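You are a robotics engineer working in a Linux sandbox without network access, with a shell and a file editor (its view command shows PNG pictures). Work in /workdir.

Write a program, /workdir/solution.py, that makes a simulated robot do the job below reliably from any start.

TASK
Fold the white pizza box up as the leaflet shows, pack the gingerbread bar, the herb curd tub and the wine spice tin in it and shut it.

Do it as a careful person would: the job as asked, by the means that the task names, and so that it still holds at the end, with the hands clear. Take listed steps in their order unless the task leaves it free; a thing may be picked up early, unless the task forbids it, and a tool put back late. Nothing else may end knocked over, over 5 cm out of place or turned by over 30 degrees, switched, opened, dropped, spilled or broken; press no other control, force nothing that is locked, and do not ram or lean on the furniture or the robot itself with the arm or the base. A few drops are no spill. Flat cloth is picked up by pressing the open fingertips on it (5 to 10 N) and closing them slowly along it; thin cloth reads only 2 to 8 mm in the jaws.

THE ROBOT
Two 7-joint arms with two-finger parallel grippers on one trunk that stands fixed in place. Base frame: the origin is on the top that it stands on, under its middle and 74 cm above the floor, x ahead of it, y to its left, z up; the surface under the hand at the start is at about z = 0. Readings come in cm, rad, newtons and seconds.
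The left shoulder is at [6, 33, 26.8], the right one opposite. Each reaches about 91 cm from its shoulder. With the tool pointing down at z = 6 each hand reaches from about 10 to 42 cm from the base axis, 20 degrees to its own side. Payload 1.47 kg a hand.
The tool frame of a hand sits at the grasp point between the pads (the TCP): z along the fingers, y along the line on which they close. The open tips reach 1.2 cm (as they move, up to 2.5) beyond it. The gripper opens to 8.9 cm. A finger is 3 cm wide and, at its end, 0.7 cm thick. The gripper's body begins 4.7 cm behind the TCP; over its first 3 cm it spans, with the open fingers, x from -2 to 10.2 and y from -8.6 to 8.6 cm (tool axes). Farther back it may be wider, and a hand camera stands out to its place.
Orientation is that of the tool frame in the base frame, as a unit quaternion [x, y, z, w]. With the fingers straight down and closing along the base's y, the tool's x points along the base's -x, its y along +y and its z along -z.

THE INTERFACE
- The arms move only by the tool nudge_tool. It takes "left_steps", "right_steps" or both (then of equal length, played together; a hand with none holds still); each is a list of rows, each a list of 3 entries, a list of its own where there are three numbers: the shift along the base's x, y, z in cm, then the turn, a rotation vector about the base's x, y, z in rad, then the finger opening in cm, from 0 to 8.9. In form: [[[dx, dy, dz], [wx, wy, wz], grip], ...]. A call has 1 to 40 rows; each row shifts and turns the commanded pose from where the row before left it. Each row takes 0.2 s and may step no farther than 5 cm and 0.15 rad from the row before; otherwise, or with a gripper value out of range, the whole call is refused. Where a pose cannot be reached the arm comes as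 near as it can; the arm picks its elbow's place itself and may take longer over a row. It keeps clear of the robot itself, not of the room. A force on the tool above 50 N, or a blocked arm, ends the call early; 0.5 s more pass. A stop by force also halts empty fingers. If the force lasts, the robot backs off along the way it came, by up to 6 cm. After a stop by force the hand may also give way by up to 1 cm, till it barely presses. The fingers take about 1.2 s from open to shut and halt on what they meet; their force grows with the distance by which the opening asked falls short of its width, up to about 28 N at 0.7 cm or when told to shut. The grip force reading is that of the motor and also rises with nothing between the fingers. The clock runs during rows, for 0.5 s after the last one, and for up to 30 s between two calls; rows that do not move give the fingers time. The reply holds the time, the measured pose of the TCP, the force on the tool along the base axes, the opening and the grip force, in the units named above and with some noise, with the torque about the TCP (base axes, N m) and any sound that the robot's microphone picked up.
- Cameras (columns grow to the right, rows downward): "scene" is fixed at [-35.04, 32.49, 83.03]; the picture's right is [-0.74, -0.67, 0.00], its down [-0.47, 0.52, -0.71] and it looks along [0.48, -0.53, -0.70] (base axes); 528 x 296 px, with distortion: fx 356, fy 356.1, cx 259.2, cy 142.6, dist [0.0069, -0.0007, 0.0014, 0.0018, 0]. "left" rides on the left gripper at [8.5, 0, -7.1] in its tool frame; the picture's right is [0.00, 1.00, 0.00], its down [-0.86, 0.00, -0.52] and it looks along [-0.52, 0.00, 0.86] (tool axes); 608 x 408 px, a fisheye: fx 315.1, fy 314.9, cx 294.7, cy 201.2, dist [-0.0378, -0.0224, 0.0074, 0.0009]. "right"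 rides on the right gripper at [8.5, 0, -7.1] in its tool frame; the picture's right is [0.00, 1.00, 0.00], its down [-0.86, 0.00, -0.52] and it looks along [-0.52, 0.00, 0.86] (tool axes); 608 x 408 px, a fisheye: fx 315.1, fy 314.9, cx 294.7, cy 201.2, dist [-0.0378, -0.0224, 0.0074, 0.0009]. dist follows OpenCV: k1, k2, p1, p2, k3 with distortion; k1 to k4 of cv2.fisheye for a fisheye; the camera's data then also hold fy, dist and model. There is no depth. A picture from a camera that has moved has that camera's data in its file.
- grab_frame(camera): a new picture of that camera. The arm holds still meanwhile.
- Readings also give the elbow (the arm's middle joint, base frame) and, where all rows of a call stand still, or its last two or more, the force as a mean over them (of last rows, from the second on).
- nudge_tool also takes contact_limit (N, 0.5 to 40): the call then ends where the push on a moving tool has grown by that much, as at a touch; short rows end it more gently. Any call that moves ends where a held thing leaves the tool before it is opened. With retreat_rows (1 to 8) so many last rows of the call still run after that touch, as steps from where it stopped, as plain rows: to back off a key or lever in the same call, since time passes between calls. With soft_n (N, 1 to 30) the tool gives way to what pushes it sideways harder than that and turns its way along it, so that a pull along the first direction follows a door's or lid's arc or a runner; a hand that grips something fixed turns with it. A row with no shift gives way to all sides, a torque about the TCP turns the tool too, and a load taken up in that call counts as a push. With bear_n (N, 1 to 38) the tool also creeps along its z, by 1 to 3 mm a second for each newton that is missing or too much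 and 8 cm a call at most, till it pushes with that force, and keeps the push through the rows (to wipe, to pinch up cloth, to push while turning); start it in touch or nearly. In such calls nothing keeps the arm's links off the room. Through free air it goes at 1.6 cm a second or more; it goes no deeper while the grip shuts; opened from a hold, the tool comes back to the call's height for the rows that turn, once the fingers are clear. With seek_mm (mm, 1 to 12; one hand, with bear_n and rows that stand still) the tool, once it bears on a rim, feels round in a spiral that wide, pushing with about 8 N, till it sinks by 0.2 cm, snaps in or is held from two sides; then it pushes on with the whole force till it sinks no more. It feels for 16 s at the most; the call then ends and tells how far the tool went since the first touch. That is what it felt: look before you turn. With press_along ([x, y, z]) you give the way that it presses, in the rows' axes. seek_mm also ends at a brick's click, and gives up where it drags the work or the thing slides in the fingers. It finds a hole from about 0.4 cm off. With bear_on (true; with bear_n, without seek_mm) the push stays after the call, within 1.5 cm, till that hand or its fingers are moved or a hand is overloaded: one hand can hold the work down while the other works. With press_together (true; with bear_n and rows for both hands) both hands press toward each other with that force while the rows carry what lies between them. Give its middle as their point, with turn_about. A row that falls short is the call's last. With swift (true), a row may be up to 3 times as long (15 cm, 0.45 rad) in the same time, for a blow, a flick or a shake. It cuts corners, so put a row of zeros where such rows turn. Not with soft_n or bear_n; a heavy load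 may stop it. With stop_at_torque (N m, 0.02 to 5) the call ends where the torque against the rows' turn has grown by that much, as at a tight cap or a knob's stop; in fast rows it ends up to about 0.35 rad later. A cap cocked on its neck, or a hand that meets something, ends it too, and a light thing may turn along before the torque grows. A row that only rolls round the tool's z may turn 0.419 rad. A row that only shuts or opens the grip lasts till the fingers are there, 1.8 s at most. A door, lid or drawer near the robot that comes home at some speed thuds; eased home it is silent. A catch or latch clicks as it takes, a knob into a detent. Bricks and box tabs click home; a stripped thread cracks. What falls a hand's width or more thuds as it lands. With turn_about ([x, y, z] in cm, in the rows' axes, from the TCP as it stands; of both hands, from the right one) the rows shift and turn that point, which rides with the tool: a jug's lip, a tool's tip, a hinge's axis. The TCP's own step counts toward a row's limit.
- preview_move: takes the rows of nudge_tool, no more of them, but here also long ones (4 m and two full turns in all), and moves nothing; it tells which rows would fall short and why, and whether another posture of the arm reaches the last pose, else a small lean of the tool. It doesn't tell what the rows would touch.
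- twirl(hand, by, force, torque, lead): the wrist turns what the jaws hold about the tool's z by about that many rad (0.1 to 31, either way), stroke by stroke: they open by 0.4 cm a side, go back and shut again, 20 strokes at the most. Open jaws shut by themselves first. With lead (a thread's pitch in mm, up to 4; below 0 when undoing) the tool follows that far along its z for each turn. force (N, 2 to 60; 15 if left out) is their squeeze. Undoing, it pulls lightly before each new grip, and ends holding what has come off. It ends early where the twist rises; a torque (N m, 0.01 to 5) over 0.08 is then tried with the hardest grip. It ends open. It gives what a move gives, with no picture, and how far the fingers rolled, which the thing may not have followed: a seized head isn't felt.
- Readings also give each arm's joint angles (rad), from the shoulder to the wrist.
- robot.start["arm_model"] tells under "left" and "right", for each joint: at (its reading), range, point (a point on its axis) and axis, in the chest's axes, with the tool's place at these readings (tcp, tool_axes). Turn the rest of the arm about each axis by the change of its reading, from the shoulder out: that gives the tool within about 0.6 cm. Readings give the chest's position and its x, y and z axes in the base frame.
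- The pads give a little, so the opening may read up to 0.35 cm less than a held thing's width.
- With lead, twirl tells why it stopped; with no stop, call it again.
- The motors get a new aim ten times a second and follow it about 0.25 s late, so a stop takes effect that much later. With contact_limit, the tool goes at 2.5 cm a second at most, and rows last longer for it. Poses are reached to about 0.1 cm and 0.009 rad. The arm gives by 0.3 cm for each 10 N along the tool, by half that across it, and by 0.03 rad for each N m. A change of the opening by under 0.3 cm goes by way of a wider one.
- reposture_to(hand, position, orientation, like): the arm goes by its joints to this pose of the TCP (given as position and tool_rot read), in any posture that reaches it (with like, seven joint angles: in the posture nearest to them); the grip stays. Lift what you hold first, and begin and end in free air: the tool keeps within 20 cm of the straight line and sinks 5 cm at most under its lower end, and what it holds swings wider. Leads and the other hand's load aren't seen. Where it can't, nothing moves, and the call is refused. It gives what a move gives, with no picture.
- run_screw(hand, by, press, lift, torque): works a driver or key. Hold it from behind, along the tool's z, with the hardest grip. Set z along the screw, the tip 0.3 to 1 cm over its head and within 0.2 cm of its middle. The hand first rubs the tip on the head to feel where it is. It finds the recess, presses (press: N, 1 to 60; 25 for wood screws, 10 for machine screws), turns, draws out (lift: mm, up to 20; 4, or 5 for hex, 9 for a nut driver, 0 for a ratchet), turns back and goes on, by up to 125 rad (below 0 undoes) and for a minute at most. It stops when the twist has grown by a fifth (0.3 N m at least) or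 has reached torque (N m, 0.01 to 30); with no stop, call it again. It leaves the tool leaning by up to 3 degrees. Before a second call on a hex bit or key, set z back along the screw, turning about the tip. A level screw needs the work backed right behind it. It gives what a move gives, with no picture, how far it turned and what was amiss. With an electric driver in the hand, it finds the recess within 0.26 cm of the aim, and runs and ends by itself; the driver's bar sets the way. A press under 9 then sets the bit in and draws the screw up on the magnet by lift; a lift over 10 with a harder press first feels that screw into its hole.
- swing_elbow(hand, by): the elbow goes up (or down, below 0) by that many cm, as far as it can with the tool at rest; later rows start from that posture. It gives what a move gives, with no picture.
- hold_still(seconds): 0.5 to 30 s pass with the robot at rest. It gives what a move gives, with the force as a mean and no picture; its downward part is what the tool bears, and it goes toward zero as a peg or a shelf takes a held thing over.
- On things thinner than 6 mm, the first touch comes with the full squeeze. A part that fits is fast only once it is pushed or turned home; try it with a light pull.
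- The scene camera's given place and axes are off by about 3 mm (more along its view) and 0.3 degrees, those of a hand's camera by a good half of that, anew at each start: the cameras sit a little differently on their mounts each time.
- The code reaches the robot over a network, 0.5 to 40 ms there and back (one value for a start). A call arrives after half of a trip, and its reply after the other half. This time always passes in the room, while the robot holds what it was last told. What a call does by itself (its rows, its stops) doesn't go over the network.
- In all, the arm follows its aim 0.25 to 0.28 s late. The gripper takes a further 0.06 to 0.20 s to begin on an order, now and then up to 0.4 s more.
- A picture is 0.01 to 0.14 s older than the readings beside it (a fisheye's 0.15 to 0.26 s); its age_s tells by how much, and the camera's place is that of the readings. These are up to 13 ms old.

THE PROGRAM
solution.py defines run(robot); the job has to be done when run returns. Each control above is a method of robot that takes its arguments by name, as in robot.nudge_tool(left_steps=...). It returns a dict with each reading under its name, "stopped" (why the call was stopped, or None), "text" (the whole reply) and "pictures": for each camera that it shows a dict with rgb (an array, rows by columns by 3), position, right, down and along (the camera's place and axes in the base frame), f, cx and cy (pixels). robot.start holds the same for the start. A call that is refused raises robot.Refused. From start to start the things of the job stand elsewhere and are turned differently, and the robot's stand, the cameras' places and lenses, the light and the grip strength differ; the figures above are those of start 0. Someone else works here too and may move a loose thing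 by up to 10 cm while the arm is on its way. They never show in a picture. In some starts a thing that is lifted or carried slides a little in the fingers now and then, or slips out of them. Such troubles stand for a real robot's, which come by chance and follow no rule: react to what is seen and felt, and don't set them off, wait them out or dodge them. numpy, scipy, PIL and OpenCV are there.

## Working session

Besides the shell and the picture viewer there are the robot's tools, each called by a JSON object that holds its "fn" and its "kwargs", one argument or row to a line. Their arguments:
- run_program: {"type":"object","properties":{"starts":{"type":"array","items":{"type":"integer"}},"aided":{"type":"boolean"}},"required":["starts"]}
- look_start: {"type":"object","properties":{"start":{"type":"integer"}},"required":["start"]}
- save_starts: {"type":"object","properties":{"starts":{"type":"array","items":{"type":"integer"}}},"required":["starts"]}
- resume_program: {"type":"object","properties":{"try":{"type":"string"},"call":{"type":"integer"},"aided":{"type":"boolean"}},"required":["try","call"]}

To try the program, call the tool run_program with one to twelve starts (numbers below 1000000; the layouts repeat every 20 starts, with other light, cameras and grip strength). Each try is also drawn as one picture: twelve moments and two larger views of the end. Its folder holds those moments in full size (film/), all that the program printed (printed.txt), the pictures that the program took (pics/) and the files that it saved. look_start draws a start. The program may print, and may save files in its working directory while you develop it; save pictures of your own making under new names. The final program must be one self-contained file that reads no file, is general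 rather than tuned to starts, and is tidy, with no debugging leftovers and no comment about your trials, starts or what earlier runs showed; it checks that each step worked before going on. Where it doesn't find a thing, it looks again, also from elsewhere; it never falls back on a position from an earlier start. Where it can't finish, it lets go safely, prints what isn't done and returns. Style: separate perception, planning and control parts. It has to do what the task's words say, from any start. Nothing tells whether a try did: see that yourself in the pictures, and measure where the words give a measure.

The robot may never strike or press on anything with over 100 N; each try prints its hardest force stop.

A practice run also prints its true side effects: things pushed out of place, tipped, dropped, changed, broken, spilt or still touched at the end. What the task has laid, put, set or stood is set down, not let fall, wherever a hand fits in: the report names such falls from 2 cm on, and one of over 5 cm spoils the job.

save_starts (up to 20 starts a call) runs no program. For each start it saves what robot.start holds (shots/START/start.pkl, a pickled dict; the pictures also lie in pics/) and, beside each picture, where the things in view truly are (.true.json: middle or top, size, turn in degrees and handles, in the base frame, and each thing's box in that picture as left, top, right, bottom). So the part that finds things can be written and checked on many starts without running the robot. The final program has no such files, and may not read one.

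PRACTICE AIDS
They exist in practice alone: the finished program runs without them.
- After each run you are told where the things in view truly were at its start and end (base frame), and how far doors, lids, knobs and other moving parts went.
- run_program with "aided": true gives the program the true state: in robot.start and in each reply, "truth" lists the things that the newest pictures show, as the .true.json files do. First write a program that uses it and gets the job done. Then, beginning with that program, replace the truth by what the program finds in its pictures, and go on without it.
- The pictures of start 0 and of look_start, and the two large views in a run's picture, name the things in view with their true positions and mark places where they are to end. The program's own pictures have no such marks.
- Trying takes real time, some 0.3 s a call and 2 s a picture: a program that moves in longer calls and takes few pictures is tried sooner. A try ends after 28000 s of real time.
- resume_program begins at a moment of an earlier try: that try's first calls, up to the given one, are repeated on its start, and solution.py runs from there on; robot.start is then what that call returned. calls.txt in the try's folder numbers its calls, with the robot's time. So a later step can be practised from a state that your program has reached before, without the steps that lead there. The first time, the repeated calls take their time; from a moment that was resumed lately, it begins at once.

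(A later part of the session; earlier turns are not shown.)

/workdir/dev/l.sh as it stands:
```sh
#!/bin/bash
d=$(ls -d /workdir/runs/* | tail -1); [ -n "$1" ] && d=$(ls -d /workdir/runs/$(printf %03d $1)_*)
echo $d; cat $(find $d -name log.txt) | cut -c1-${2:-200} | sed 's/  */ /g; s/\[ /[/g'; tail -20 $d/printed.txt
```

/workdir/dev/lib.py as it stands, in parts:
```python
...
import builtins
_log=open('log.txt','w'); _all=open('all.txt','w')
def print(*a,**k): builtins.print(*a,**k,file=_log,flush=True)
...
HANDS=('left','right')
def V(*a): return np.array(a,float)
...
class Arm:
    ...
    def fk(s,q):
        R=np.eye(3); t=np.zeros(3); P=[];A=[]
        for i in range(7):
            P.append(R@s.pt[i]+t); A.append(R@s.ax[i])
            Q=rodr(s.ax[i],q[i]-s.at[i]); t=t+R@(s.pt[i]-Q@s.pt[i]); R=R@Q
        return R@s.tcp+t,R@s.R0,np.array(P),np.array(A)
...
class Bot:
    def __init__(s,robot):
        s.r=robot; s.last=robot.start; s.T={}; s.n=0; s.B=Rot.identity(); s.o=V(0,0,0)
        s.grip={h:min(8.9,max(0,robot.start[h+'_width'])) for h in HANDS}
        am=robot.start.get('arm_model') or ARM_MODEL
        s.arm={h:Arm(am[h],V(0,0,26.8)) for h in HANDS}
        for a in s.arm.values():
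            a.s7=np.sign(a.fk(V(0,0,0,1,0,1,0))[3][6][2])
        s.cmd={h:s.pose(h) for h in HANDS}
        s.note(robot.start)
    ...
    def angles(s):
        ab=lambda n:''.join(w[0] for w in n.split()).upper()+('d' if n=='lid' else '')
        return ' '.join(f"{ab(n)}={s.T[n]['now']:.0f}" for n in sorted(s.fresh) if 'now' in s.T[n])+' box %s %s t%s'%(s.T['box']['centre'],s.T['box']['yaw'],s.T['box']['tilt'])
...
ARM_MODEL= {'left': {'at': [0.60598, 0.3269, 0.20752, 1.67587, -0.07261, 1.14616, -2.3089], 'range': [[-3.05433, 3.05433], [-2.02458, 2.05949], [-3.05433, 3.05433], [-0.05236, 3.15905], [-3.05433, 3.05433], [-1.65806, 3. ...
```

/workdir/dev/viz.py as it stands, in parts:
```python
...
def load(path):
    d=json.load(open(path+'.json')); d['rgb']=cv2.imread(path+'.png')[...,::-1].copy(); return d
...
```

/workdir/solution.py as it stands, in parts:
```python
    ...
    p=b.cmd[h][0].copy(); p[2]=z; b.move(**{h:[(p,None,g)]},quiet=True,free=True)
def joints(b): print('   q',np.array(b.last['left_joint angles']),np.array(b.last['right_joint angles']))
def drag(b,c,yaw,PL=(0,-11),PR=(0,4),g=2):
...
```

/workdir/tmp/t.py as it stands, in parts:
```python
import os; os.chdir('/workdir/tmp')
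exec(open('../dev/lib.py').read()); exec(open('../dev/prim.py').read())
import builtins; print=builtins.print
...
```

```bash
cd /workdir; dev/l.sh; cat dev/layouts.py; python3 dev/layouts.py; ls -la tmp/*.png
```

```text
/workdir/runs/053_start1
#1 start BW 84 Ld 66 Fl 57 W 88 87 WT 83 box [20.3, 0.1, 0.2] -90.0 0 FL [-0.6 -0.3 0.6] FR [-0.2 0. -1.3] w 0.02 0.0
 [29.4, 0.1, 4.9] [15.4, 0.1, 13.1] [-15.31 -4.11 14.12]
#3 repost right e 0.000 [0.83 -0.03 0.01 2.14 0.16 1.18 -0.81]
#6 lid 22 BW 88 Ld 70 Fl 57 W 88 87 WT 83 box [20.3, 0.1, 0.2] -90.0 0 FL [0.9 -1.1 0. ] FR [0.3 0.7 3.4] w 0.02 0.0
 [29.1, 0.1, 4.9] [14.1, 0.1, 11.3] [-21.11 -4.13 18. ]
#7 repost left e 0.000 [1.52 -1.23 0.06 2.96 -0.16 1.23 0.01]
 q [1.52 -1.23 0.06 2.96 -0.16 1.23 0.01] [0.87 0.03 0.08 2.42 0.24 0.83 -0.79]
#9 before BW 88 Ld 70 Fl 57 W 88 87 WT 83 box [20.3, 0.1, 0.2] -90.0 0 FL [-0.3 0.9 0.1] FR [-0. -0.9 2.9] w 0.02 0.0
 [29.1, 0.1, 4.9] [14.0, 0.1, 11.2] [-0.11 -10.03 10.41]
#11 in BW 85 Ld 74 Fl 122 W 88 87 WT 83 box [20.9, 0.0, 0.2] -90.0 0 FL [0.1 -7.1 1.6] FR [1.1 4.8 4.2] w 0.02 0.0
 [30.0, 0.1, 4.9] [14.7, 0.0, 10.8] [-0.02 -6.46 7.97]
#13 (20, 18, 16) BW 86 Ld 79 Fl 114 W 88 88 WT 83 box [21.2, 0.1, 0.2] -90.0 0 FL [0.8 -4. -0.7] FR [-0.4 3.6 4.2] w 0.02 0.0
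 [30.2, 0.1, 4.9] [14.4, 0.1, 9.1] [-0.08 -6.84 6.27]
#15 (14, 12, 10) BW 86 Ld 82 Fl 110 W 88 88 WT 83 box [21.2, 0.1, 0.2] -90.0 0 FL [-1.8 -2. 0.6] FR [1.4 2.2 7.1] w 0.02 0.0
 [30.2, 0.1, 4.9] [14.2, 0.1, 8.3] [-0.08 -7.09 5.46]
#17 (8,) BW 86 Ld 82 Fl 106 W 88 88 WT 83 box [21.2, 0.1, 0.1] -90.0 0 FL [-0.2 -3.6 -2. ] FR [0. 1.3 12.3] w 0.02 0.0
 [30.2, 0.1, 4.9] [14.2, 0.1, 8.1] [-0.04 -7.23 5.47]
#21 off BW 88 Ld 86 Fl 92 W 88 88 WT 83 box [21.2, 0.1, 0.2] -90.0 0 FL [0.5 -0.3 -0.6] FR [-0.2 1.5 3.3] w 0.02 0.0
 [30.0, 0.1, 4.9] [13.8, 0.1, 6.6] [-14.21 -10.02 17.56]
#23 press BW 88 Ld 92 Fl 87 W 88 88 WT 83 box [21.2, 0.1, 0.2] -90.0 0 FL [0.2 0.4 0. ] FR [-0.4 1.7 1.9] w 0.02 0.0
 [30.0, 0.1, 5.0] [13.7, 0.1, 4.7] [-14.19 -10.01 17.57]
#25 press BW 88 Ld 93 Fl 86 W 88 88 WT 83 box [21.2, 0.1, 0.2] -90.0 0 FL [0.2 -0.4 0.4] FR [0.6 -1.1 3.5] w 0.02 0.0
 [30.0, 0.1, 5.0] [13.7, 0.1, 4.4] [-14.19 -10.01 17.57]
#27 end BW 88 Ld 93 Fl 86 W 88 88 WT 83 box [21.2, 0.1, 0.2] -90.0 0 FL [-0.5 0.4 0.1] FR [-0.2 0.2 0.9] w 0.02 0.0
 [30.0, 0.1, 5.0] [13.7, 0.1, 4.4] [-14.19 -10.01 17.57]
#29 later BW 88 Ld 93 Fl 86 W ? 88 WT 83 box [21.2, 0.1, 0.2] -90.0 0 FL [-0.5 0.4 0.1] FR [-0.2 0.2 0.9] w 0.02 0.0
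 [30.0, 0.1, 5.0] [13.7, 0.1, 4.4] [-14.19 -10.01 17.57]
import json,pickle,numpy as np,cv2
half=[(0,-18.7),(2.6,-18.7),(2.6,-19),(6.2,-19),(6.2,-18.7),(7.5,-18.7),(7.8,-14.2),(8.3,-13.5),(8.4,-14),(11.8,-14),(12.8,-12.2),(12.95,-8.35),(12.95,8.35),(12.8,12.2),(11.8,14),(8.4,14),(7.75,14.2),(8.95,15),(10.05,16),(10.85,17),(11.65,18.5),(11.65,27.7),(7.75,29.1),(7.15,29.75),(6,33.7),(0,33.7)]
out=np.array(half+[(-x,y) for x,y in half[::-1]])
def L(s):
    T={}
    for c in ('scene','left','right'):
        for t in json.load(open(f'shots/{s}/pics/000_{c}.true.json'))['things']: T[t['name']]=t
    return T,pickle.load(open(f'shots/{s}/start.pkl','rb'))
if __name__=='__main__':
  ims=[]
  for s in range(20):
    T,d=L(s); k=3.2
    im=np.full((230,400,3),255,np.uint8)
    px=lambda P:np.int32(np.c_[(55-np.atleast_2d(P)[:,1])*k,(60-np.atleast_2d(P)[:,0])*k])
    def put(P,t,col):
        a=np.radians(t['yaw']); R=np.array([[np.cos(a),-np.sin(a)],[np.sin(a),np.cos(a)]])
        cv2.polylines(im,[px(np.array(P)@R.T+t['centre'][:2])],True,col,1,cv2.LINE_AA)
    rc=lambda t:np.array([(1,1),(1,-1),(-1,-1),(-1,1)])*np.array(t['size'][:2])/2
    for n,t in T.items():
        if n=='white pizza box': put(out,t,(0,0,0)); put(rc(t),t,(128,128,128))
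        elif n in('leaflet','gingerbread bar'): put(rc(t),t,(200,0,0) if n=='leaflet' else (0,90,160))
        elif n in('herb curd tub','wine spice tin'): cv2.circle(im,tuple(map(int,px(t['centre'][:2])[0])),int(2.7*k),(0,160,0) if 'herb' in n else (0,0,200),-1)
        elif 'size' in t and 'inside' not in n: print(s,n,t)
    for c,r in (((0,0),5),((6,33),6.5),((6,-33),6.5)): cv2.circle(im,tuple(map(int,px(c)[0])),int(r*k),(90,90,90),-1)
    for h in('left','right'): cv2.drawMarker(im,tuple(map(int,px(d[h+'_position'][:2])[0])),(200,0,200),cv2.MARKER_CROSS,8)
    cv2.putText(im,str(s),(4,16),0,.6,(0,0,0),1); cv2.rectangle(im,(0,0),(399,229),(200,200,200)); ims.append(im)
    print(s,[ (n[:4],t['centre'][:2],t['yaw']) for n,t in T.items() if 'centre' in t and 'size' in t], d['pictures']['scene']['position'])
  cv2.imwrite('tmp/a.png',np.vstack([np.hstack(ims[i:i+4]) for i in range(0,20,4)]))
0 [('whit', [21.6, -17.9], -179.0), ('ging', [10.4, -58.5], 171.0), ('herb', [17.3, 21.0], 82.0), ('wine', [40.4, 10.4], -72.0), ('leaf', [48.0, -22.9], -86.0)] [-35.04  32.49  83.03]
1 [('whit', [16.6, -8.4], -174.0), ('ging', [33.4, -47.8], 51.0), ('herb', [19.0, 18.1], 158.0), ('wine', [33.4, 19.9], -19.0), ('leaf', [49.8, -11.4], -93.0)] [ -6.69  -0.77 103.44]
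2 [('whit', [17.8, -14.2], 142.0), ('ging', [11.6, -58.3], -127.0), ('herb', [2.7, 11.5], 141.0), ('wine', [28.0, 12.2], 5.0), ('leaf', [46.0, -11.0], -96.0)] [ -8.37   0.92 109.35]
3 [('whit', [15.5, 2.5], 175.0), ('ging', [37.1, -32.1], 88.0), ('herb', [19.5, 32.9], 161.0), ('wine', [31.3, 21.9], -53.0), ('leaf', [49.0, 5.0], -87.0)] [ -7.3   20.04 103.26]
4 [('whit', [13.2, -13.2], 178.0), ('ging', [29.8, -64.7], 64.0), ('herb', [1.7, 12.2], -158.0), ('wine', [10.8, 18.5], -90.0), ('leaf', [43.6, -30.7], -108.0)] [ -1.71  12.53 112.22]
5 [('whit', [20.0, -6.4], 177.0), ('ging', [27.7, -54.2], -88.0), ('herb', [-0.4, 14.7], 71.0), ('wine', [19.2, 34.8], 53.0), ('leaf', [44.9, -22.3], -83.0)] [-13.65 -12.59 115.94]
6 [('whit', [21.2, 4.0], -175.0), ('ging', [21.7, -33.9], -2.0), ('herb', [23.3, 29.7], 98.0), ('wine', [29.3, 38.3], -86.0), ('leaf', [49.1, -4.3], -91.0)] [ -8.41  -7.94 104.87]
7 [('whit', [16.3, -14.4], 170.0), ('ging', [29.8, -62.7], 36.0), ('herb', [34.8, 9.8], -58.0), ('wine', [10.7, 13.0], -13.0), ('leaf', [48.4, -19.9], -93.0)] [-19.56  11.82 137.62]
8 [('whit', [10.6, -14.9], -175.0), ('ging', [16.3, -57.3], -49.0), ('herb', [24.3, 17.0], -111.0), ('wine', [29.6, 6.4], -75.0), ('leaf', [40.7, -24.7], -93.0)] [-13.35  39.43  78.27]
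9 [('whit', [15.9, -10.3], -173.0), ('ging', [3.0, -48.8], -140.0), ('herb', [0.4, 10.0], 58.0), ('wine', [19.6, 19.0], 92.0), ('leaf', [42.3, -13.8], -92.0)] [-30.36  30.46  85.61]
10 [('whit', [15.3, 4.6], -177.0), ('ging', [8.5, -56.4], -122.0), ('herb', [21.8, 33.5], 17.0), ('wine', [35.4, 23.0], 66.0), ('leaf', [41.2, -22.7], -105.0)] [-25.01 -22.09 106.23]
11 [('whit', [18.3, -12.9], 165.0), ('ging', [13.7, -58.9], 37.0), ('herb', [24.3, 19.4], 50.0), ('wine', [7.1, 9.4], 8.0), ('leaf', [45.9, -15.6], -98.0)] [-47.2   57.54  96.74]
12 [('whit', [15.7, -13.1], -170.0), ('ging', [19.6, -63.2], 105.0), ('herb', [11.2, 11.8], -131.0), ('wine', [39.7, 9.8], 177.0), ('leaf', [48.0, -26.2], -90.0)] [ -6.68   2.65 104.76]
13 [('whit', [19.1, 12.8], -179.0), ('ging', [31.0, -40.8], -171.0), ('herb', [17.6, 39.6], 80.0), ('wine', [44.2, 27.9], -83.0), ('leaf', [46.5, -6.1], -85.0)] [-12.33   2.38 108.03]
14 [('whit', [19.8, -13.2], 169.0), ('ging', [6.9, -63.0], 144.0), ('herb', [15.8, 15.4], 174.0), ('wine', [33.8, 22.9], -142.0), ('leaf', [46.7, -8.8], -80.0)] [-18.08   4.76 111.42]
15 [('whit', [12.1, -15.9], -177.0), ('ging', [24.1, -55.1], 142.0), ('herb', [24.0, 20.5], 103.0), ('wine', [23.3, 12.0], -163.0), ('leaf', [42.8, -24.2], -85.0)] [-20.85  41.67  75.89]
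16 [('whit', [14.2, 15.1], 163.0), ('ging', [16.2, -23.5], 6.0), ('herb', [38.8, 29.8], -42.0), ('wine', [29.6, 45.1], 87.0), ('leaf', [43.5, 0.2], -103.0)] [ -9.09  -0.72 102.9 ]
17 [('whit', [21.7, 3.0], 161.0), ('ging', [20.9, -34.7], -160.0), ('herb', [20.2, 30.1], -141.0), ('wine', [36.3, 32.5], 21.0), ('leaf', [47.4, -6.3], -92.0)] [ -3.99  -2.08 101.3 ]
18 [('whit', [20.0, 7.0], 174.0), ('ging', [37.8, -39.9], 103.0), ('herb', [28.0, 43.2], 167.0), ('wine', [23.1, 32.3], -30.0), ('leaf', [45.4, -3.9], -84.0)] [ -9.1  -9.  110.5]
19 [('whit', [18.1, -10.5], -172.0), ('ging', [17.9, -55.7], -16.0), ('herb', [15.7, 18.2], -135.0), ('wine', [38.1, 0.9], 36.0), ('leaf', [44.3, -26.9], -97.0)] [-14.51  33.2   89.3 ]
-rw-r--r-- 1 agent agent  307071 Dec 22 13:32 tmp/a.png
-rw-r--r-- 1 agent agent 1323893 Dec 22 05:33 tmp/b.png
-rw-r--r-- 1 agent agent 2247101 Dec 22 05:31 tmp/ov0.png
-rw-r--r-- 1 agent agent 2272297 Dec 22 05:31 tmp/ov1.png
```

View /workdir/tmp/a.png

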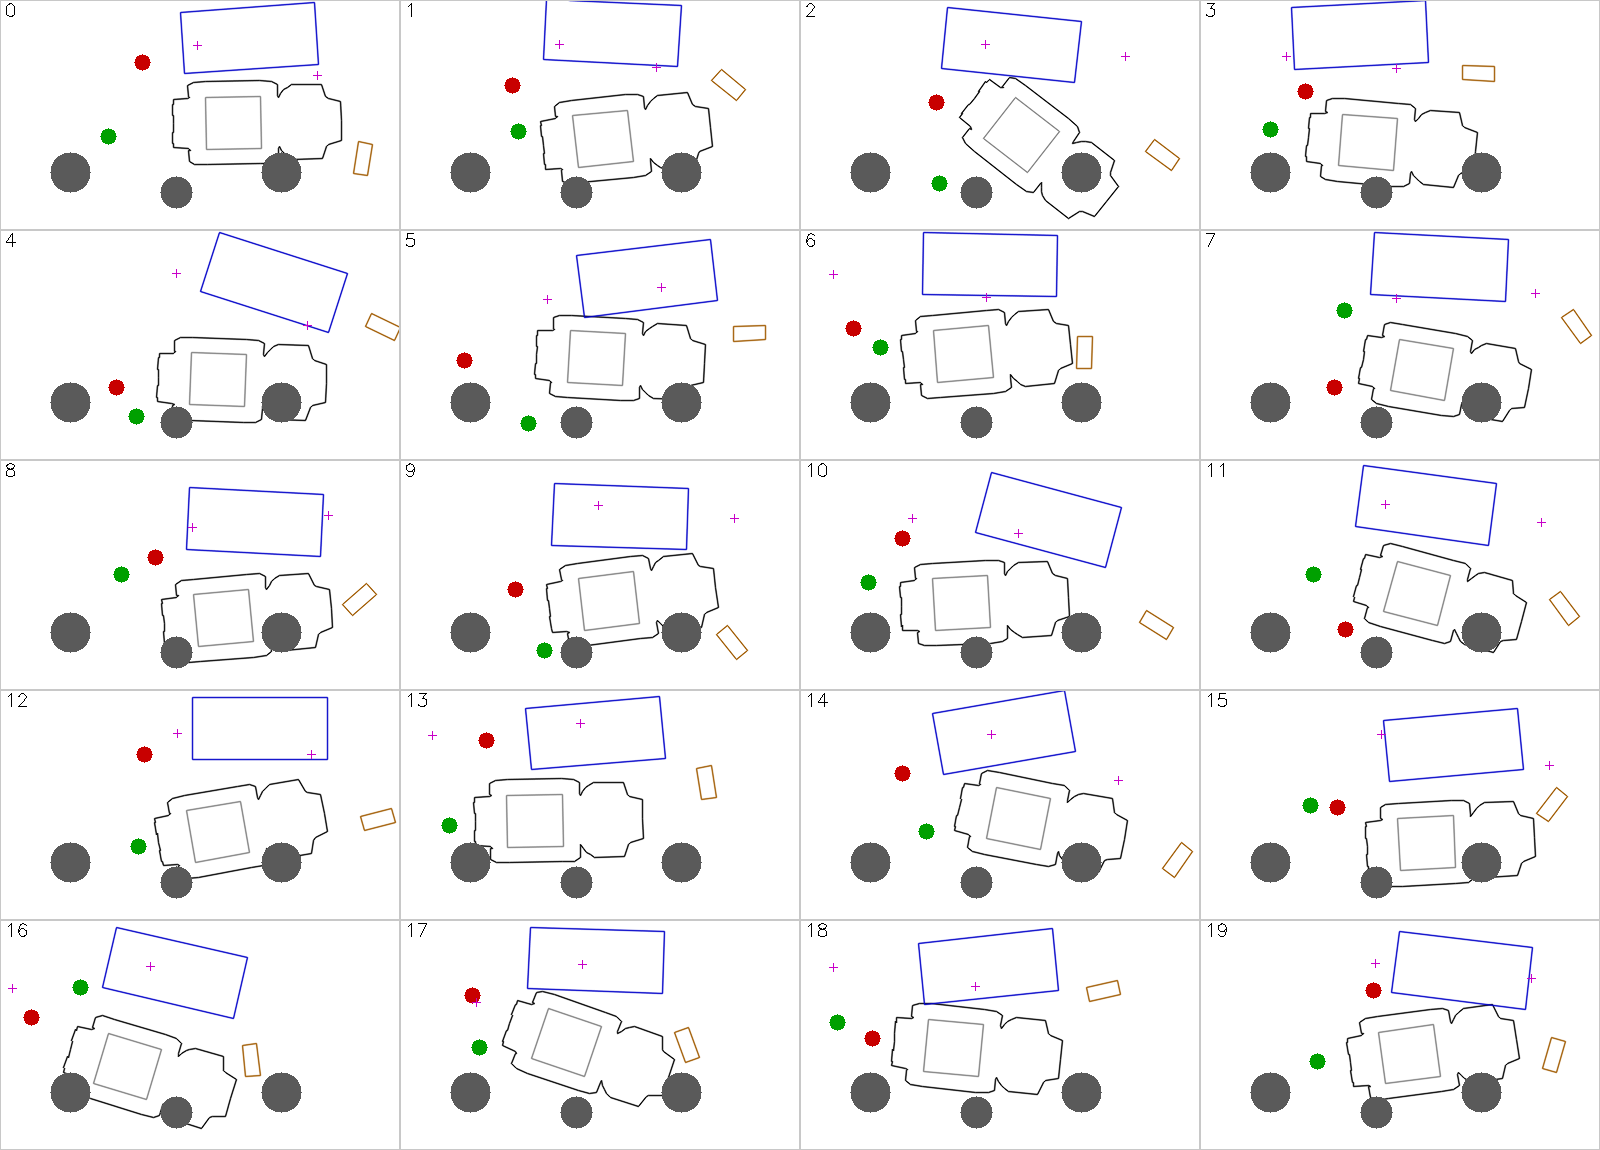

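```bash
cd /workdir
python3 - <<'E'
import json,glob,collections,numpy as np
S=collections.defaultdict(set)
for f in glob.glob('shots/*/pics/*.true.json'):
    for t in json.load(open(f))['things']:
        if 'size' in t: S[t['name']].add(tuple(t['size']))
print(dict(S))
src=open('dev/lib.py').read().replace("_log=open('log.txt','w'); _all=open('all.txt','w')","_log=__import__('sys').stdout")
exec(src)
for h in HANDS:
    a=Arm(ARM_MODEL[h],V(0,0,26.8)); t,R,P,A=a.fk(np.zeros(7)); print(h,t,'\n',R,'\n',np.c_[P,A])
import pickle
d=pickle.load(open('shots/3/start.pkl','rb')); print(d.keys()); print({k:v for k,v in d['pictures']['left'].items() if k!='rgb'}); print(d['arm_model']['left']['at'],d['left_joint angles'])
E
cat dev/viz.py dev/rd.py
```

```text
{'white pizza box': {(16.3, 17.3, 0.3)}, 'gingerbread bar': {(10.0, 4.5, 2.0)}, 'white pizza box inside': {(13.6, 13.6)}, 'herb curd tub': {(5.5, 5.5, 2.5)}, 'wine spice tin': {(5.3, 5.3, 2.2)}, 'leaflet': {(42.0, 19.3, 26.5)}}
left [ -4.1   33.   115.03] 
 [[-1.  0.  0.]
 [-0. -1.  0.]
 [ 0.  0.  1.]] 
 [[  6.    33.    26.8    0.     0.    -1.  ]
 [  6.    33.    26.8    0.     1.     0.  ]
 [  6.    33.    56.1   -0.    -0.    -1.  ]
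 [ 11.25  33.    56.1   -0.     1.    -0.  ]
 [  3.5   33.01  90.35  -0.    -0.    -1.  ]
 [  3.5   33.01  90.35  -0.     1.    -0.  ]
 [ -4.1   33.   100.05  -0.    -0.    -1.  ]]
right [ -4.12 -33.   115.02] 
 [[-1. -0. -0.]
 [ 0. -1.  0.]
 [-0.  0.  1.]] 
 [[  6.   -33.    26.8    0.     0.     1.  ]
 [  6.   -33.    26.8    0.     1.     0.  ]
 [  6.   -33.    56.11  -0.     0.     1.  ]
 [ 11.25 -33.    56.1    0.     1.    -0.  ]
 [  3.49 -33.    90.35  -0.     0.     1.  ]
 [  3.49 -33.    90.35   0.     1.    -0.  ]
 [ -4.12 -33.   100.04  -0.     0.     1.  ]]
dict_keys(['stopped', 'text', 'time_s', 'left_position', 'left_tool_rot', 'left_ft_force', 'left_torque', 'left_width', 'left_grasp_force', 'left_joint angles', 'left_elbow', 'right_position', 'right_tool_rot', 'right_ft_force', 'right_torque', 'right_width', 'right_grasp_force', 'right_joint angles', 'right_elbow', 'chest position', 'chest axes', 'pictures', 'arm_model'])
{'position': array([33.99, 28.12, 31.11]), 'right': array([-0.,  1.,  0.]), 'down': array([0.86, 0.  , 0.52]), 'along': array([ 0.52,  0.  , -0.86]), 'f': 315.1, 'cx': 294.7, 'cy': 201.2, 'fy': 314.9, 'dist': array([-0.04, -0.02,  0.01,  0.  ]), 'model': 'fisheye', 'age_s': 0.222}
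[0.96587, -0.48503, -0.72292, 2.34782, -0.34051, 1.19014, -2.70735] [0.965, -0.485, -0.723, 2.347, -0.34, 1.19, -2.707]
import cv2,numpy as np,json
def load(path):
    d=json.load(open(path+'.json')); d['rgb']=cv2.imread(path+'.png')[...,::-1].copy(); return d
def project(c,P):
    P=np.asarray(P,float); d=P-np.array(c['position'])
    x=d@np.array(c['right']); y=d@np.array(c['down']); z=d@np.array(c['along'])
    k=c['dist']
    if c['model']=='fisheye':
        r=np.hypot(x,y)+1e-9; th=np.arctan2(r,z); t2=th*th
        s=th*(1+t2*(k[0]+t2*(k[1]+t2*(k[2]+t2*k[3]))))/r
        u,v=x*s,y*s
    else:
        u,v=x/z,y/z; r2=u*u+v*v; s=1+r2*(k[0]+r2*(k[1]+r2*k[4]))
        u,v=u*s+2*k[2]*u*v+k[3]*(r2+2*u*u), v*s+k[2]*(r2+2*v*v)+2*k[3]*u*v
    return np.stack([c['f']*u+c['cx'],c['fy']*v+c['cy']],-1)
def rect(c,o,ex,ey,xr,yr,ppc):
    X,Y=np.meshgrid(np.arange(xr[0],xr[1],1/ppc),np.arange(yr[0],yr[1],1/ppc))
    uv=project(c,np.array(o)+X[...,None]*np.array(ex)+Y[...,None]*np.array(ey)).astype(np.float32)
    return cv2.remap(c['rgb'],uv[...,0],uv[...,1],cv2.INTER_CUBIC)
import sys,glob,re
d=glob.glob('/workdir/runs/%03d_*'%int(sys.argv[1]))[0]
for blk in open(d+'/all.txt').read().split('#')[1:]:
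    n=int(blk.split('\n')[0])
    if int(sys.argv[2])<=n<=int(sys.argv[3]):
        print(n,' '.join(l.replace('left_','l').replace('right_','r').replace('ft_force','F').replace('position','p').replace('torque','M').replace('width','w').replace('grasp_force','g').replace(': ','=').replace(', ',',') for l in blk.split('\n') if re.match(r'time|(left|right)_(ft_force|position|torque|width|grasp_f)',l)))
```

```bash
cd /workdir; python3 - <<'E'
import cv2,numpy as np
ims=[cv2.resize(cv2.imread(f'shots/{s}/pics/000_scene.png'),(400,224),interpolation=cv2.INTER_AREA) for s in range(20)]
cv2.imwrite('tmp/a.png',np.vstack([np.hstack(ims[i:i+4]) for i in range(0,20,4)]))
E
```

```text
(no output)
```

View /workdir/tmp/a.png

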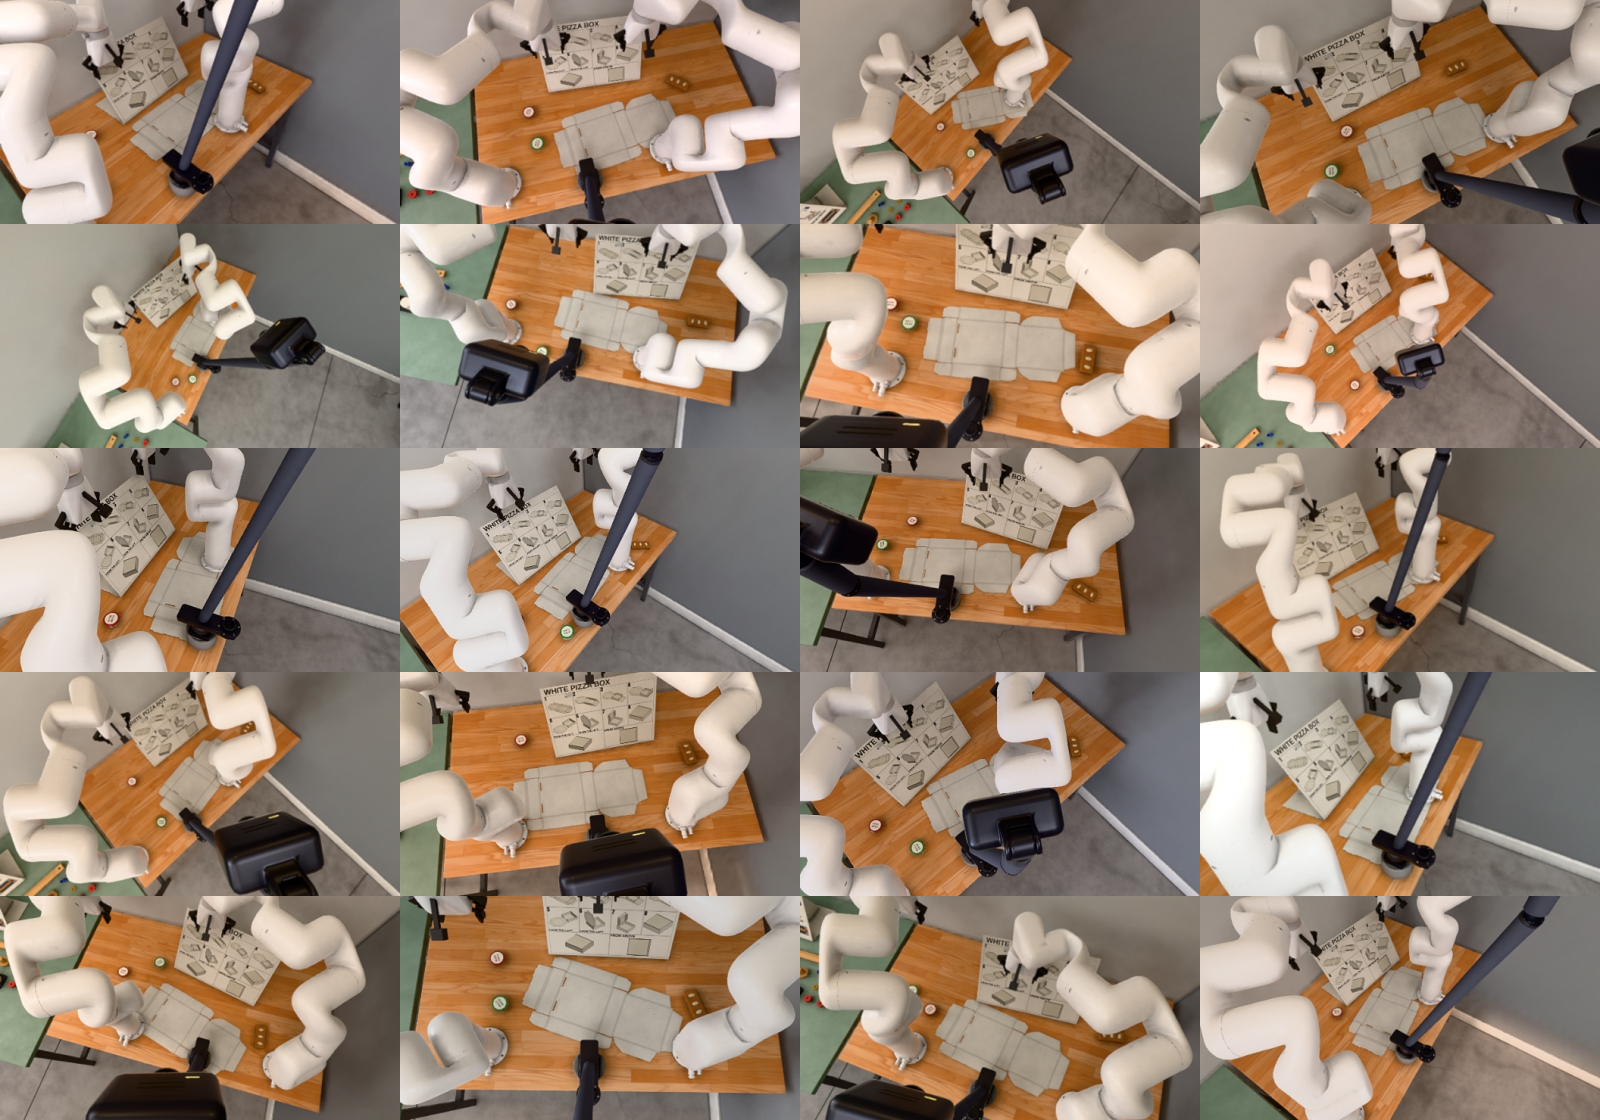

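```bash
cd /workdir; for r in 033 038 039 040 042; do echo "== $r"; sed -n '/^def run/,$p' runs/${r}_start1/solution.py; done; echo; grep -v '^ *q' runs/038_start1/log.txt | cut -c1-150 | tail -14; cat runs/039_start1/log.txt runs/040_start1/log.txt | cut -c1-170 | tail -22;  grep -h -i -E "stopped|fell short|out of reach|keeps clear" runs/*/all.txt | sed 's/[0-9.]\+/N/g' | cut -c1-260 | sort | uniq -c | sort -rn | head -8
```

```text
== 033
def run(robot):
    b=Bot(robot)
    b.move(right=[(b.cmd['right'][0]*V(1,1,0)+V(0,0,34),)],left=[(b.cmd['left'][0]*V(1,1,0)+V(0,0,34),)],quiet=True)
    b.move(right=[(V(30,-18,34),)],left=[(V(30,18,34),)],quiet=True)
    b.repost('right',V(22,-14,22),down(X)); b.repost('left',V(22,8,22),down(X))
    b.look('right'); b.boxframe()
    drag(b,(20,-5),180,(-3,-11),(-3,4))
    b.move(right=[(V(28,-16,18),)],left=[(V(20,12,18),)],quiet=True)
    b.repost('right',V(30,-14,18),down(Y)); b.repost('left',V(18,8,18),down(-Y))
    b.look('right'); b.boxframe(); print(b.angles())
    b.move(right=[(b.W(-11.5,1,10),)],left=[(b.W(3,-1,10),)],quiet=True)
    side(b,-1,0,3,(2.5,0),(6,-3),12)
    b.move(left=[(b.cmd['left'][0]+V(0,0,10),)],quiet=True,free=True)
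    b.move(left=[(b.W(11,4.5,12),b.B*down(Y,X*6))],right=[(b.W(-4,2,12),b.B*down(-Y,-X*20))],quiet=True)
    b.look('right'); b.boxframe(); print(b.angles())
    side(b,1,4.5,4.5,(-1,3),(-4,-2),20)
    rise(b,'left',16); rise(b,'right',14)
    b.look('right'); b.boxframe(); print('#',b.n-1,b.angles())
    if min(b.T[n]['now'] for n in('left side','right side'))<86: return
    b.move(right=[(V(28,-14,18),)],left=[(V(10,-5,20),),(V(20,12,20),)],quiet=True)
    b.repost('right',V(24,-14,18),down(X)); b.repost('left',V(20,8,18),down(X))
    b.move(left=[(b.W(0,-6,12),)],right=[(V(26,-18,18),)],quiet=True)
    slide(b,'left',(0,-5),down(-X),(21,-1))
    b.move(left=[(V(22,12,16),)],right=[(V(22,-6,16),)],quiet=True)
    b.look('left'); b.boxframe(); print(b.angles())
    hold(b,'right',(0,7.5),down(-X),0,12)
    ear(b,'left',-1,-1,-X,162); ear(b,'left',1,-1,-X,162)
    b.look('left'); rise(b,'right',12)
    b.move(right=[(b.W(-3,12,16),)],left=[(b.W(0,-6.5,12),)],quiet=True)
    b.look('right'); b.boxframe(); print(b.angles())
    hold(b,'left',(0,-11),down(-X),0,12)
    ear(b,'right',-1,1,-X,162); ear(b,'right',1,1,-X,162)
    rise(b,'right',18); rise(b,'left',10)
    b.look('right'); b.boxframe(); print('#',b.n-1,b.angles())
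    b.move(right=[(V(28,-20,18),)],left=[(b.W(0,-4,10),)],quiet=True)
    slide(b,'left',(0,-4),down(-X),(20.5,-11))
    b.move(left=[(V(25,10,14),)],quiet=True)
    b.repost('right',V(26,-16,14),down(-Y,X*15))
    b.look('right'); b.boxframe(); print(b.angles())
    hold(b,'right',(-3,6),down(Y,-X*15),0,24)
    b.look('left'); b.boxframe(); print('#',b.n-1,b.angles())
    front1(b); front2(b)
== 038
def run(robot):
    b=Bot(robot); b.look('left'); b.boxframe(); b.grip['right']=0
    b.move(left=[(b.W(-4.4,-22,10),b.B*down(-Y,-X*8-Y*8),0)],quiet=True)
    front2(b)
== 039
def run(robot):
    b=Bot(robot); b.look('left'); b.boxframe(); b.grip['right']=0; b.grip['left']=0
    out=-Y
    def P(x,z,lean=0,e=1,X0=-1):
        R=down(-Y,out*lean); return tippose(b,V(X0,-8.65,0)+x*out+z*Z-R.apply(X)*1.5*e,R,0)
    for w in ([(-2.6,1.6),(-2.7,.8),(-2.6,.42)],[(-2.1,.42)],[(-1.6,.42)],[(-1.1,.42)],[(-.6,.42)],[(-.1,.42)],[(.4,.42)],[(.9,.42)]):
        b.move(left=[P(*q) for q in w]+STILL,step=.3,quiet=True); frep(b,w[-1])
        if np.linalg.norm(fbox(b,'left'))>26 or 'click' in b.last['text']: break
    b.look('left')
    b.move(left=[P(*q) for q in ((-2.5,.8),(-3.5,4),(-3.5,7,8),(-2,10,8))],step=1,quiet=True); frep(b,'rest')
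== 040
def run(robot):
    b=Bot(robot); b.look('left'); b.boxframe(); b.grip['right']=0; b.grip['left']=0
    print(b.angles())
    R=down(-Y)
    b.move(left=[tippose(b,(-1,-8.2,8),R,0),tippose(b,(-1,-8.2,5.7),R,0)],quiet=True)
    for z in (5.3,5.1,4.9,4.7,4.5,4.3):
        b.move(left=[tippose(b,(-1,-8.2,z),R,0)]+STILL,step=.15,quiet=True); frep(b,z)
        if np.linalg.norm(fbox(b,'left'))>26 or 'click' in b.last['text']: break
    rise(b,'left',14); frep(b,'rest')
    rise(b,'right',16); b.look('left'); print(b.angles())
    b.move(right=[(V(26,-30,20),)],left=[(V(22,10,22),)],quiet=True)
    b.repost('left',V(26,-8,26),tool([.9,0,-.0]+V(0,0,-.5),[.3,0,1]))
    b.look('left'); b.look('scene')
== 042
def run(robot):
    b=Bot(robot); b.look('left'); b.boxframe(); b.grip['right']=0; b.grip['left']=0
    R=down(-Y)
    b.move(left=[tippose(b,(-1,-8.2,5.7),R,0),tippose(b,(-1,-8.2,4.8),R,0)]+STILL,step=.5,quiet=True); lrep(b,'press')
    rise(b,'left',14); rise(b,'right',16); lrep(b,'rest')
    b.move(right=[(V(32,-28,22),)],left=[(V(24,6,20),)],quiet=True)
    b.repost('left',*Wp(b,wall_grip(-4.5,up=9))[:2]); b.look('left'); b.boxframe(); b.look('scene')
    b.move(left=[Wp(b,wall_grip(-4.5,up=6),3.5)]*6+[Wp(b,wall_grip(-4.5),3.5)],quiet=True)
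    b.move(left=[Wp(b,wall_grip(-4.5),0)],quiet=True); lrep(b,'pinched'); print(b.angles())
    b.o=V(24,5,0); b.B=rv(Z,180)
    b.move(left=[Wp(b,wall_grip(-4.5))],step=1,quiet=True); lrep(b,'slid')
    b.move(left=[Wp(b,wall_grip(-4.5,beta=a)) for a in (5,10,15,20)]+STILL,quiet=True); b.look('scene'); lrep(b,'tilted')
    p,R=flap_grip(-5,-4,34,beta=20)
    b.repost('right',*Wp(b,(p-R.apply(Z)*7,R))[:2])
    b.move(right=[(None,None,7)],quiet=True); b.look('right')
    b.move(right=[Wp(b,(p,R),7)],step=1.5,quiet=True); lrep(b,'around')
    b.move(right=[(None,None,0)],quiet=True); lrep(b,'caught'); b.look('right')
    P=lerp((20,-5,-4,34),(0,25,10,15),8)
    b.move(left=[Wp(b,wall_grip(-4.5,beta=q[0])) for q in P],right=[Wp(b,flap_grip(*q[1:],beta=q[0])) for q in P],quiet=True); lrep(b,'down')
    b.move(left=[(None,None,3.5)],quiet=True)
    b.move(left=[Wp(b,wall_grip(-4.5,up=6),3.5),Wp(b,wall_grip(-4.5,up=6),0)],quiet=True)
    hold(b,'left',(2,-1),down(-X,-Y*8),0,22)
    t=(25,10,15)
    for u in ((50,20,5),(70,22,-8),(85,20,-15),(65,40,-15),(50,55,-15),(47,24,-8)):
        b.move(right=[Wp(b,flap_grip(*q)) for q in lerp(t,u,6)]+STILL,quiet=True); lrep(b,u); t=u
    b.look('scene')
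    b.move(right=[(None,None,5)],quiet=True); p,R=flap_grip(*t)
    b.move(right=[Wp(b,(p-R.apply(Z)*8,R))],quiet=True); b.look('right'); lrep(b,'rest'); joints(b)

    M [-0.1, -0.24, -0.09]
#7 (-2.5, 2.3, 2, 1) ang [89.9 93.2 48.3] tip -4.23 2.48 w 0.0 F -1.2 4.2 [21.0, -8.1, 0.1] S 89 90 E 90 92  
    M [-0.08, -0.25, -0.04]
#8 (-1.8, 1.7, 0, 1) ang [89.7 96.5 59.8] tip -3.58 1.87 w 0.0 F -2.6 3.7 [21.0, -8.1, 0.1] S 90 90 E 90 91  
    M [-0.06, -0.28, -0.03]
#9 (-1.3, 1.7, 0, 1) ang [88.7 96.  63.2] tip -3.29 1.87 w 0.0 F -6.7 0.3 [21.0, -8.0, 0.2] S 90 90 E 90 90  
    M [-0.07, -0.19, -0.1]
#10 (-0.8, 1.7, 0, 1) ang [88.7 95.3 64.1] tip -3.03 2.04 w 0.0 F -11.1 1.0 [21.0, -7.8, 0.2] S 90 90 E 90 90  
    M [-0.01, -0.16, -0.1]
#11 (-0.3, 1.7, 0, 1) ang [88.7 95.2 64.4] tip -2.80 2.11 w 0.0 F -13.6 0.4 [21.1, -7.7, 0.2] S 90 90 E 90 90  
    M [0.08, -0.11, -0.08]
#12 (0.1, 1.7, 0, 1) ang [88.7 94.9 64.7] tip -2.59 2.16 w 0.0 F -17.5 -0.4 [21.1, -7.5, 0.2] S 90 90 E 90 90  
    M [0.09, -0.05, -0.01]
#14 rest ang [50.9 54.6 34.9] tip -3.42 10.12 w 0.0 F 0.3 -0.3 [21.1, -7.5, 0.2] S 90 90 E 87 87  
#2 (-2.6, 0.42) ang [89.5 96.7 60.9] tip -3.99 0.31 w 0.04 F -2.9 1.2 [21.0, -8.1, 0.2] S 90 90 E 90 90  
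#3 (-2.1, 0.42) ang [88.7 96.  63.2] tip -3.73 0.33 w 0.04 F -7.8 0.8 [21.0, -7.9, 0.2] S 90 90 E 90 90  
#4 (-1.6, 0.42) ang [88.7 94.7 65.1] tip -3.46 0.31 w 0.04 F -12.0 0.6 [21.0, -7.7, 0.2] S 90 90 E 90 90  
#5 (-1.1, 0.42) ang [88.6 85.8 78.2] tip -3.05 0.44 w 0.04 F -10.4 0.3 [21.1, -7.6, 0.2] S 90 90 E 90 90  
#6 (-0.6, 0.42) ang [88.8 77.2 91.7] tip -2.62 0.50 w 0.04 F -12.5 1.1 [21.1, -7.6, 0.2] S 90 90 E 90 90  
#7 (-0.1, 0.42) ang [ 89.6  70.  106.5] tip -1.93 0.52 w 0.04 F -10.1 2.2 [21.1, -7.5, 0.2] S 90 90 E 90 90  
#8 (0.4, 0.42) ang [ 89.9  71.  109.1] tip -1.58 0.49 w 0.04 F -14.4 0.2 [21.1, -7.4, 0.2] S 90 90 E 90 90  
#9 (0.9, 0.42) ang [ 89.9  71.6 108.5] tip -1.20 0.49 w 0.04 F -16.1 1.0 [21.1, -7.0, 0.2] S 90 90 E 90 90  
#11 rest ang [ 89.6  77.6 101.3] tip -3.16 10.03 w 0.04 F 0.3 -0.2 [21.1, -7.1, 0.2] S 90 90 E 90 90  
BW=0 FW=90 IW=101 LBE=82 LFE=90 LS=90 Ld=-0 RBE=83 RFE=90 RS=90 WT=78 box [21.1, -7.1, 0.2] -178.0 t0
#3 5.3 ang [ 89.5  78.1 100.9] tip -0.51 5.23 w 0.02 F -0.8 0.2 [21.1, -7.2, 0.2] S 90 90 E 90 90  
#4  l [-1.   -8.11  7.62] e0.12 F [1.2 1.9 1.7] w 0.02 | o [ 0. -4. 18.]  ['heard: click, click']
#4 5.1 ang [89.5 81.2 97.8] tip -0.55 5.18 w 0.02 F -1.9 1.7 [21.1, -7.2, 0.2] S 90 90 E 90 90  ['heard: click, click']
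#5 rest ang [89.5 81.2 97.8] tip -0.46 11.44 w 0.02 F -0.9 -0.1 [21.1, -7.2, 0.2] S 90 90 E 90 90  
BW=0 FW=90 IW=98 LBE=82 LFE=90 LS=90 Ld=-0 RBE=83 RFE=90 RS=90 WT=81 box [20.9, -7.4, 0.2] -178.0 t0
#9 repost left e 0.000 [ 1.48 -0.08  0.08  2.31 -1.16  1.26  2.16]
      7 stopped in row N (right hand): the held thing left the tool; the commanded pose is now the measured one
      5 stopped in row N (left hand): the force on the tool changed by as much as was asked; the commanded pose now lies on the row's line, as far along as the tool got
      4 stopped in row N (right hand): the force on the tool changed by as much as was asked; the commanded pose now lies on the row's line, as far along as the tool got
      3 stopped in row N (right hand): the force on the tool passed its limit at N N (the readings are from after the stop); the commanded pose is now the measured one
      3 stopped in row N (left hand): the held thing left the tool; the commanded pose is now the measured one
      3 stopped in row N (left hand): the force on the tool passed its limit at N N (the readings are from after the stop); the commanded pose is now the measured one
      2 left hand out of reach, approached as far as the arm can: row N (row N: the arm would meet the other arm; short by N cm and N rad)
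      1 right hand out of reach, approached as far as the arm can: row N (row N: the arm would meet the other arm; short by N cm and N rad)
```

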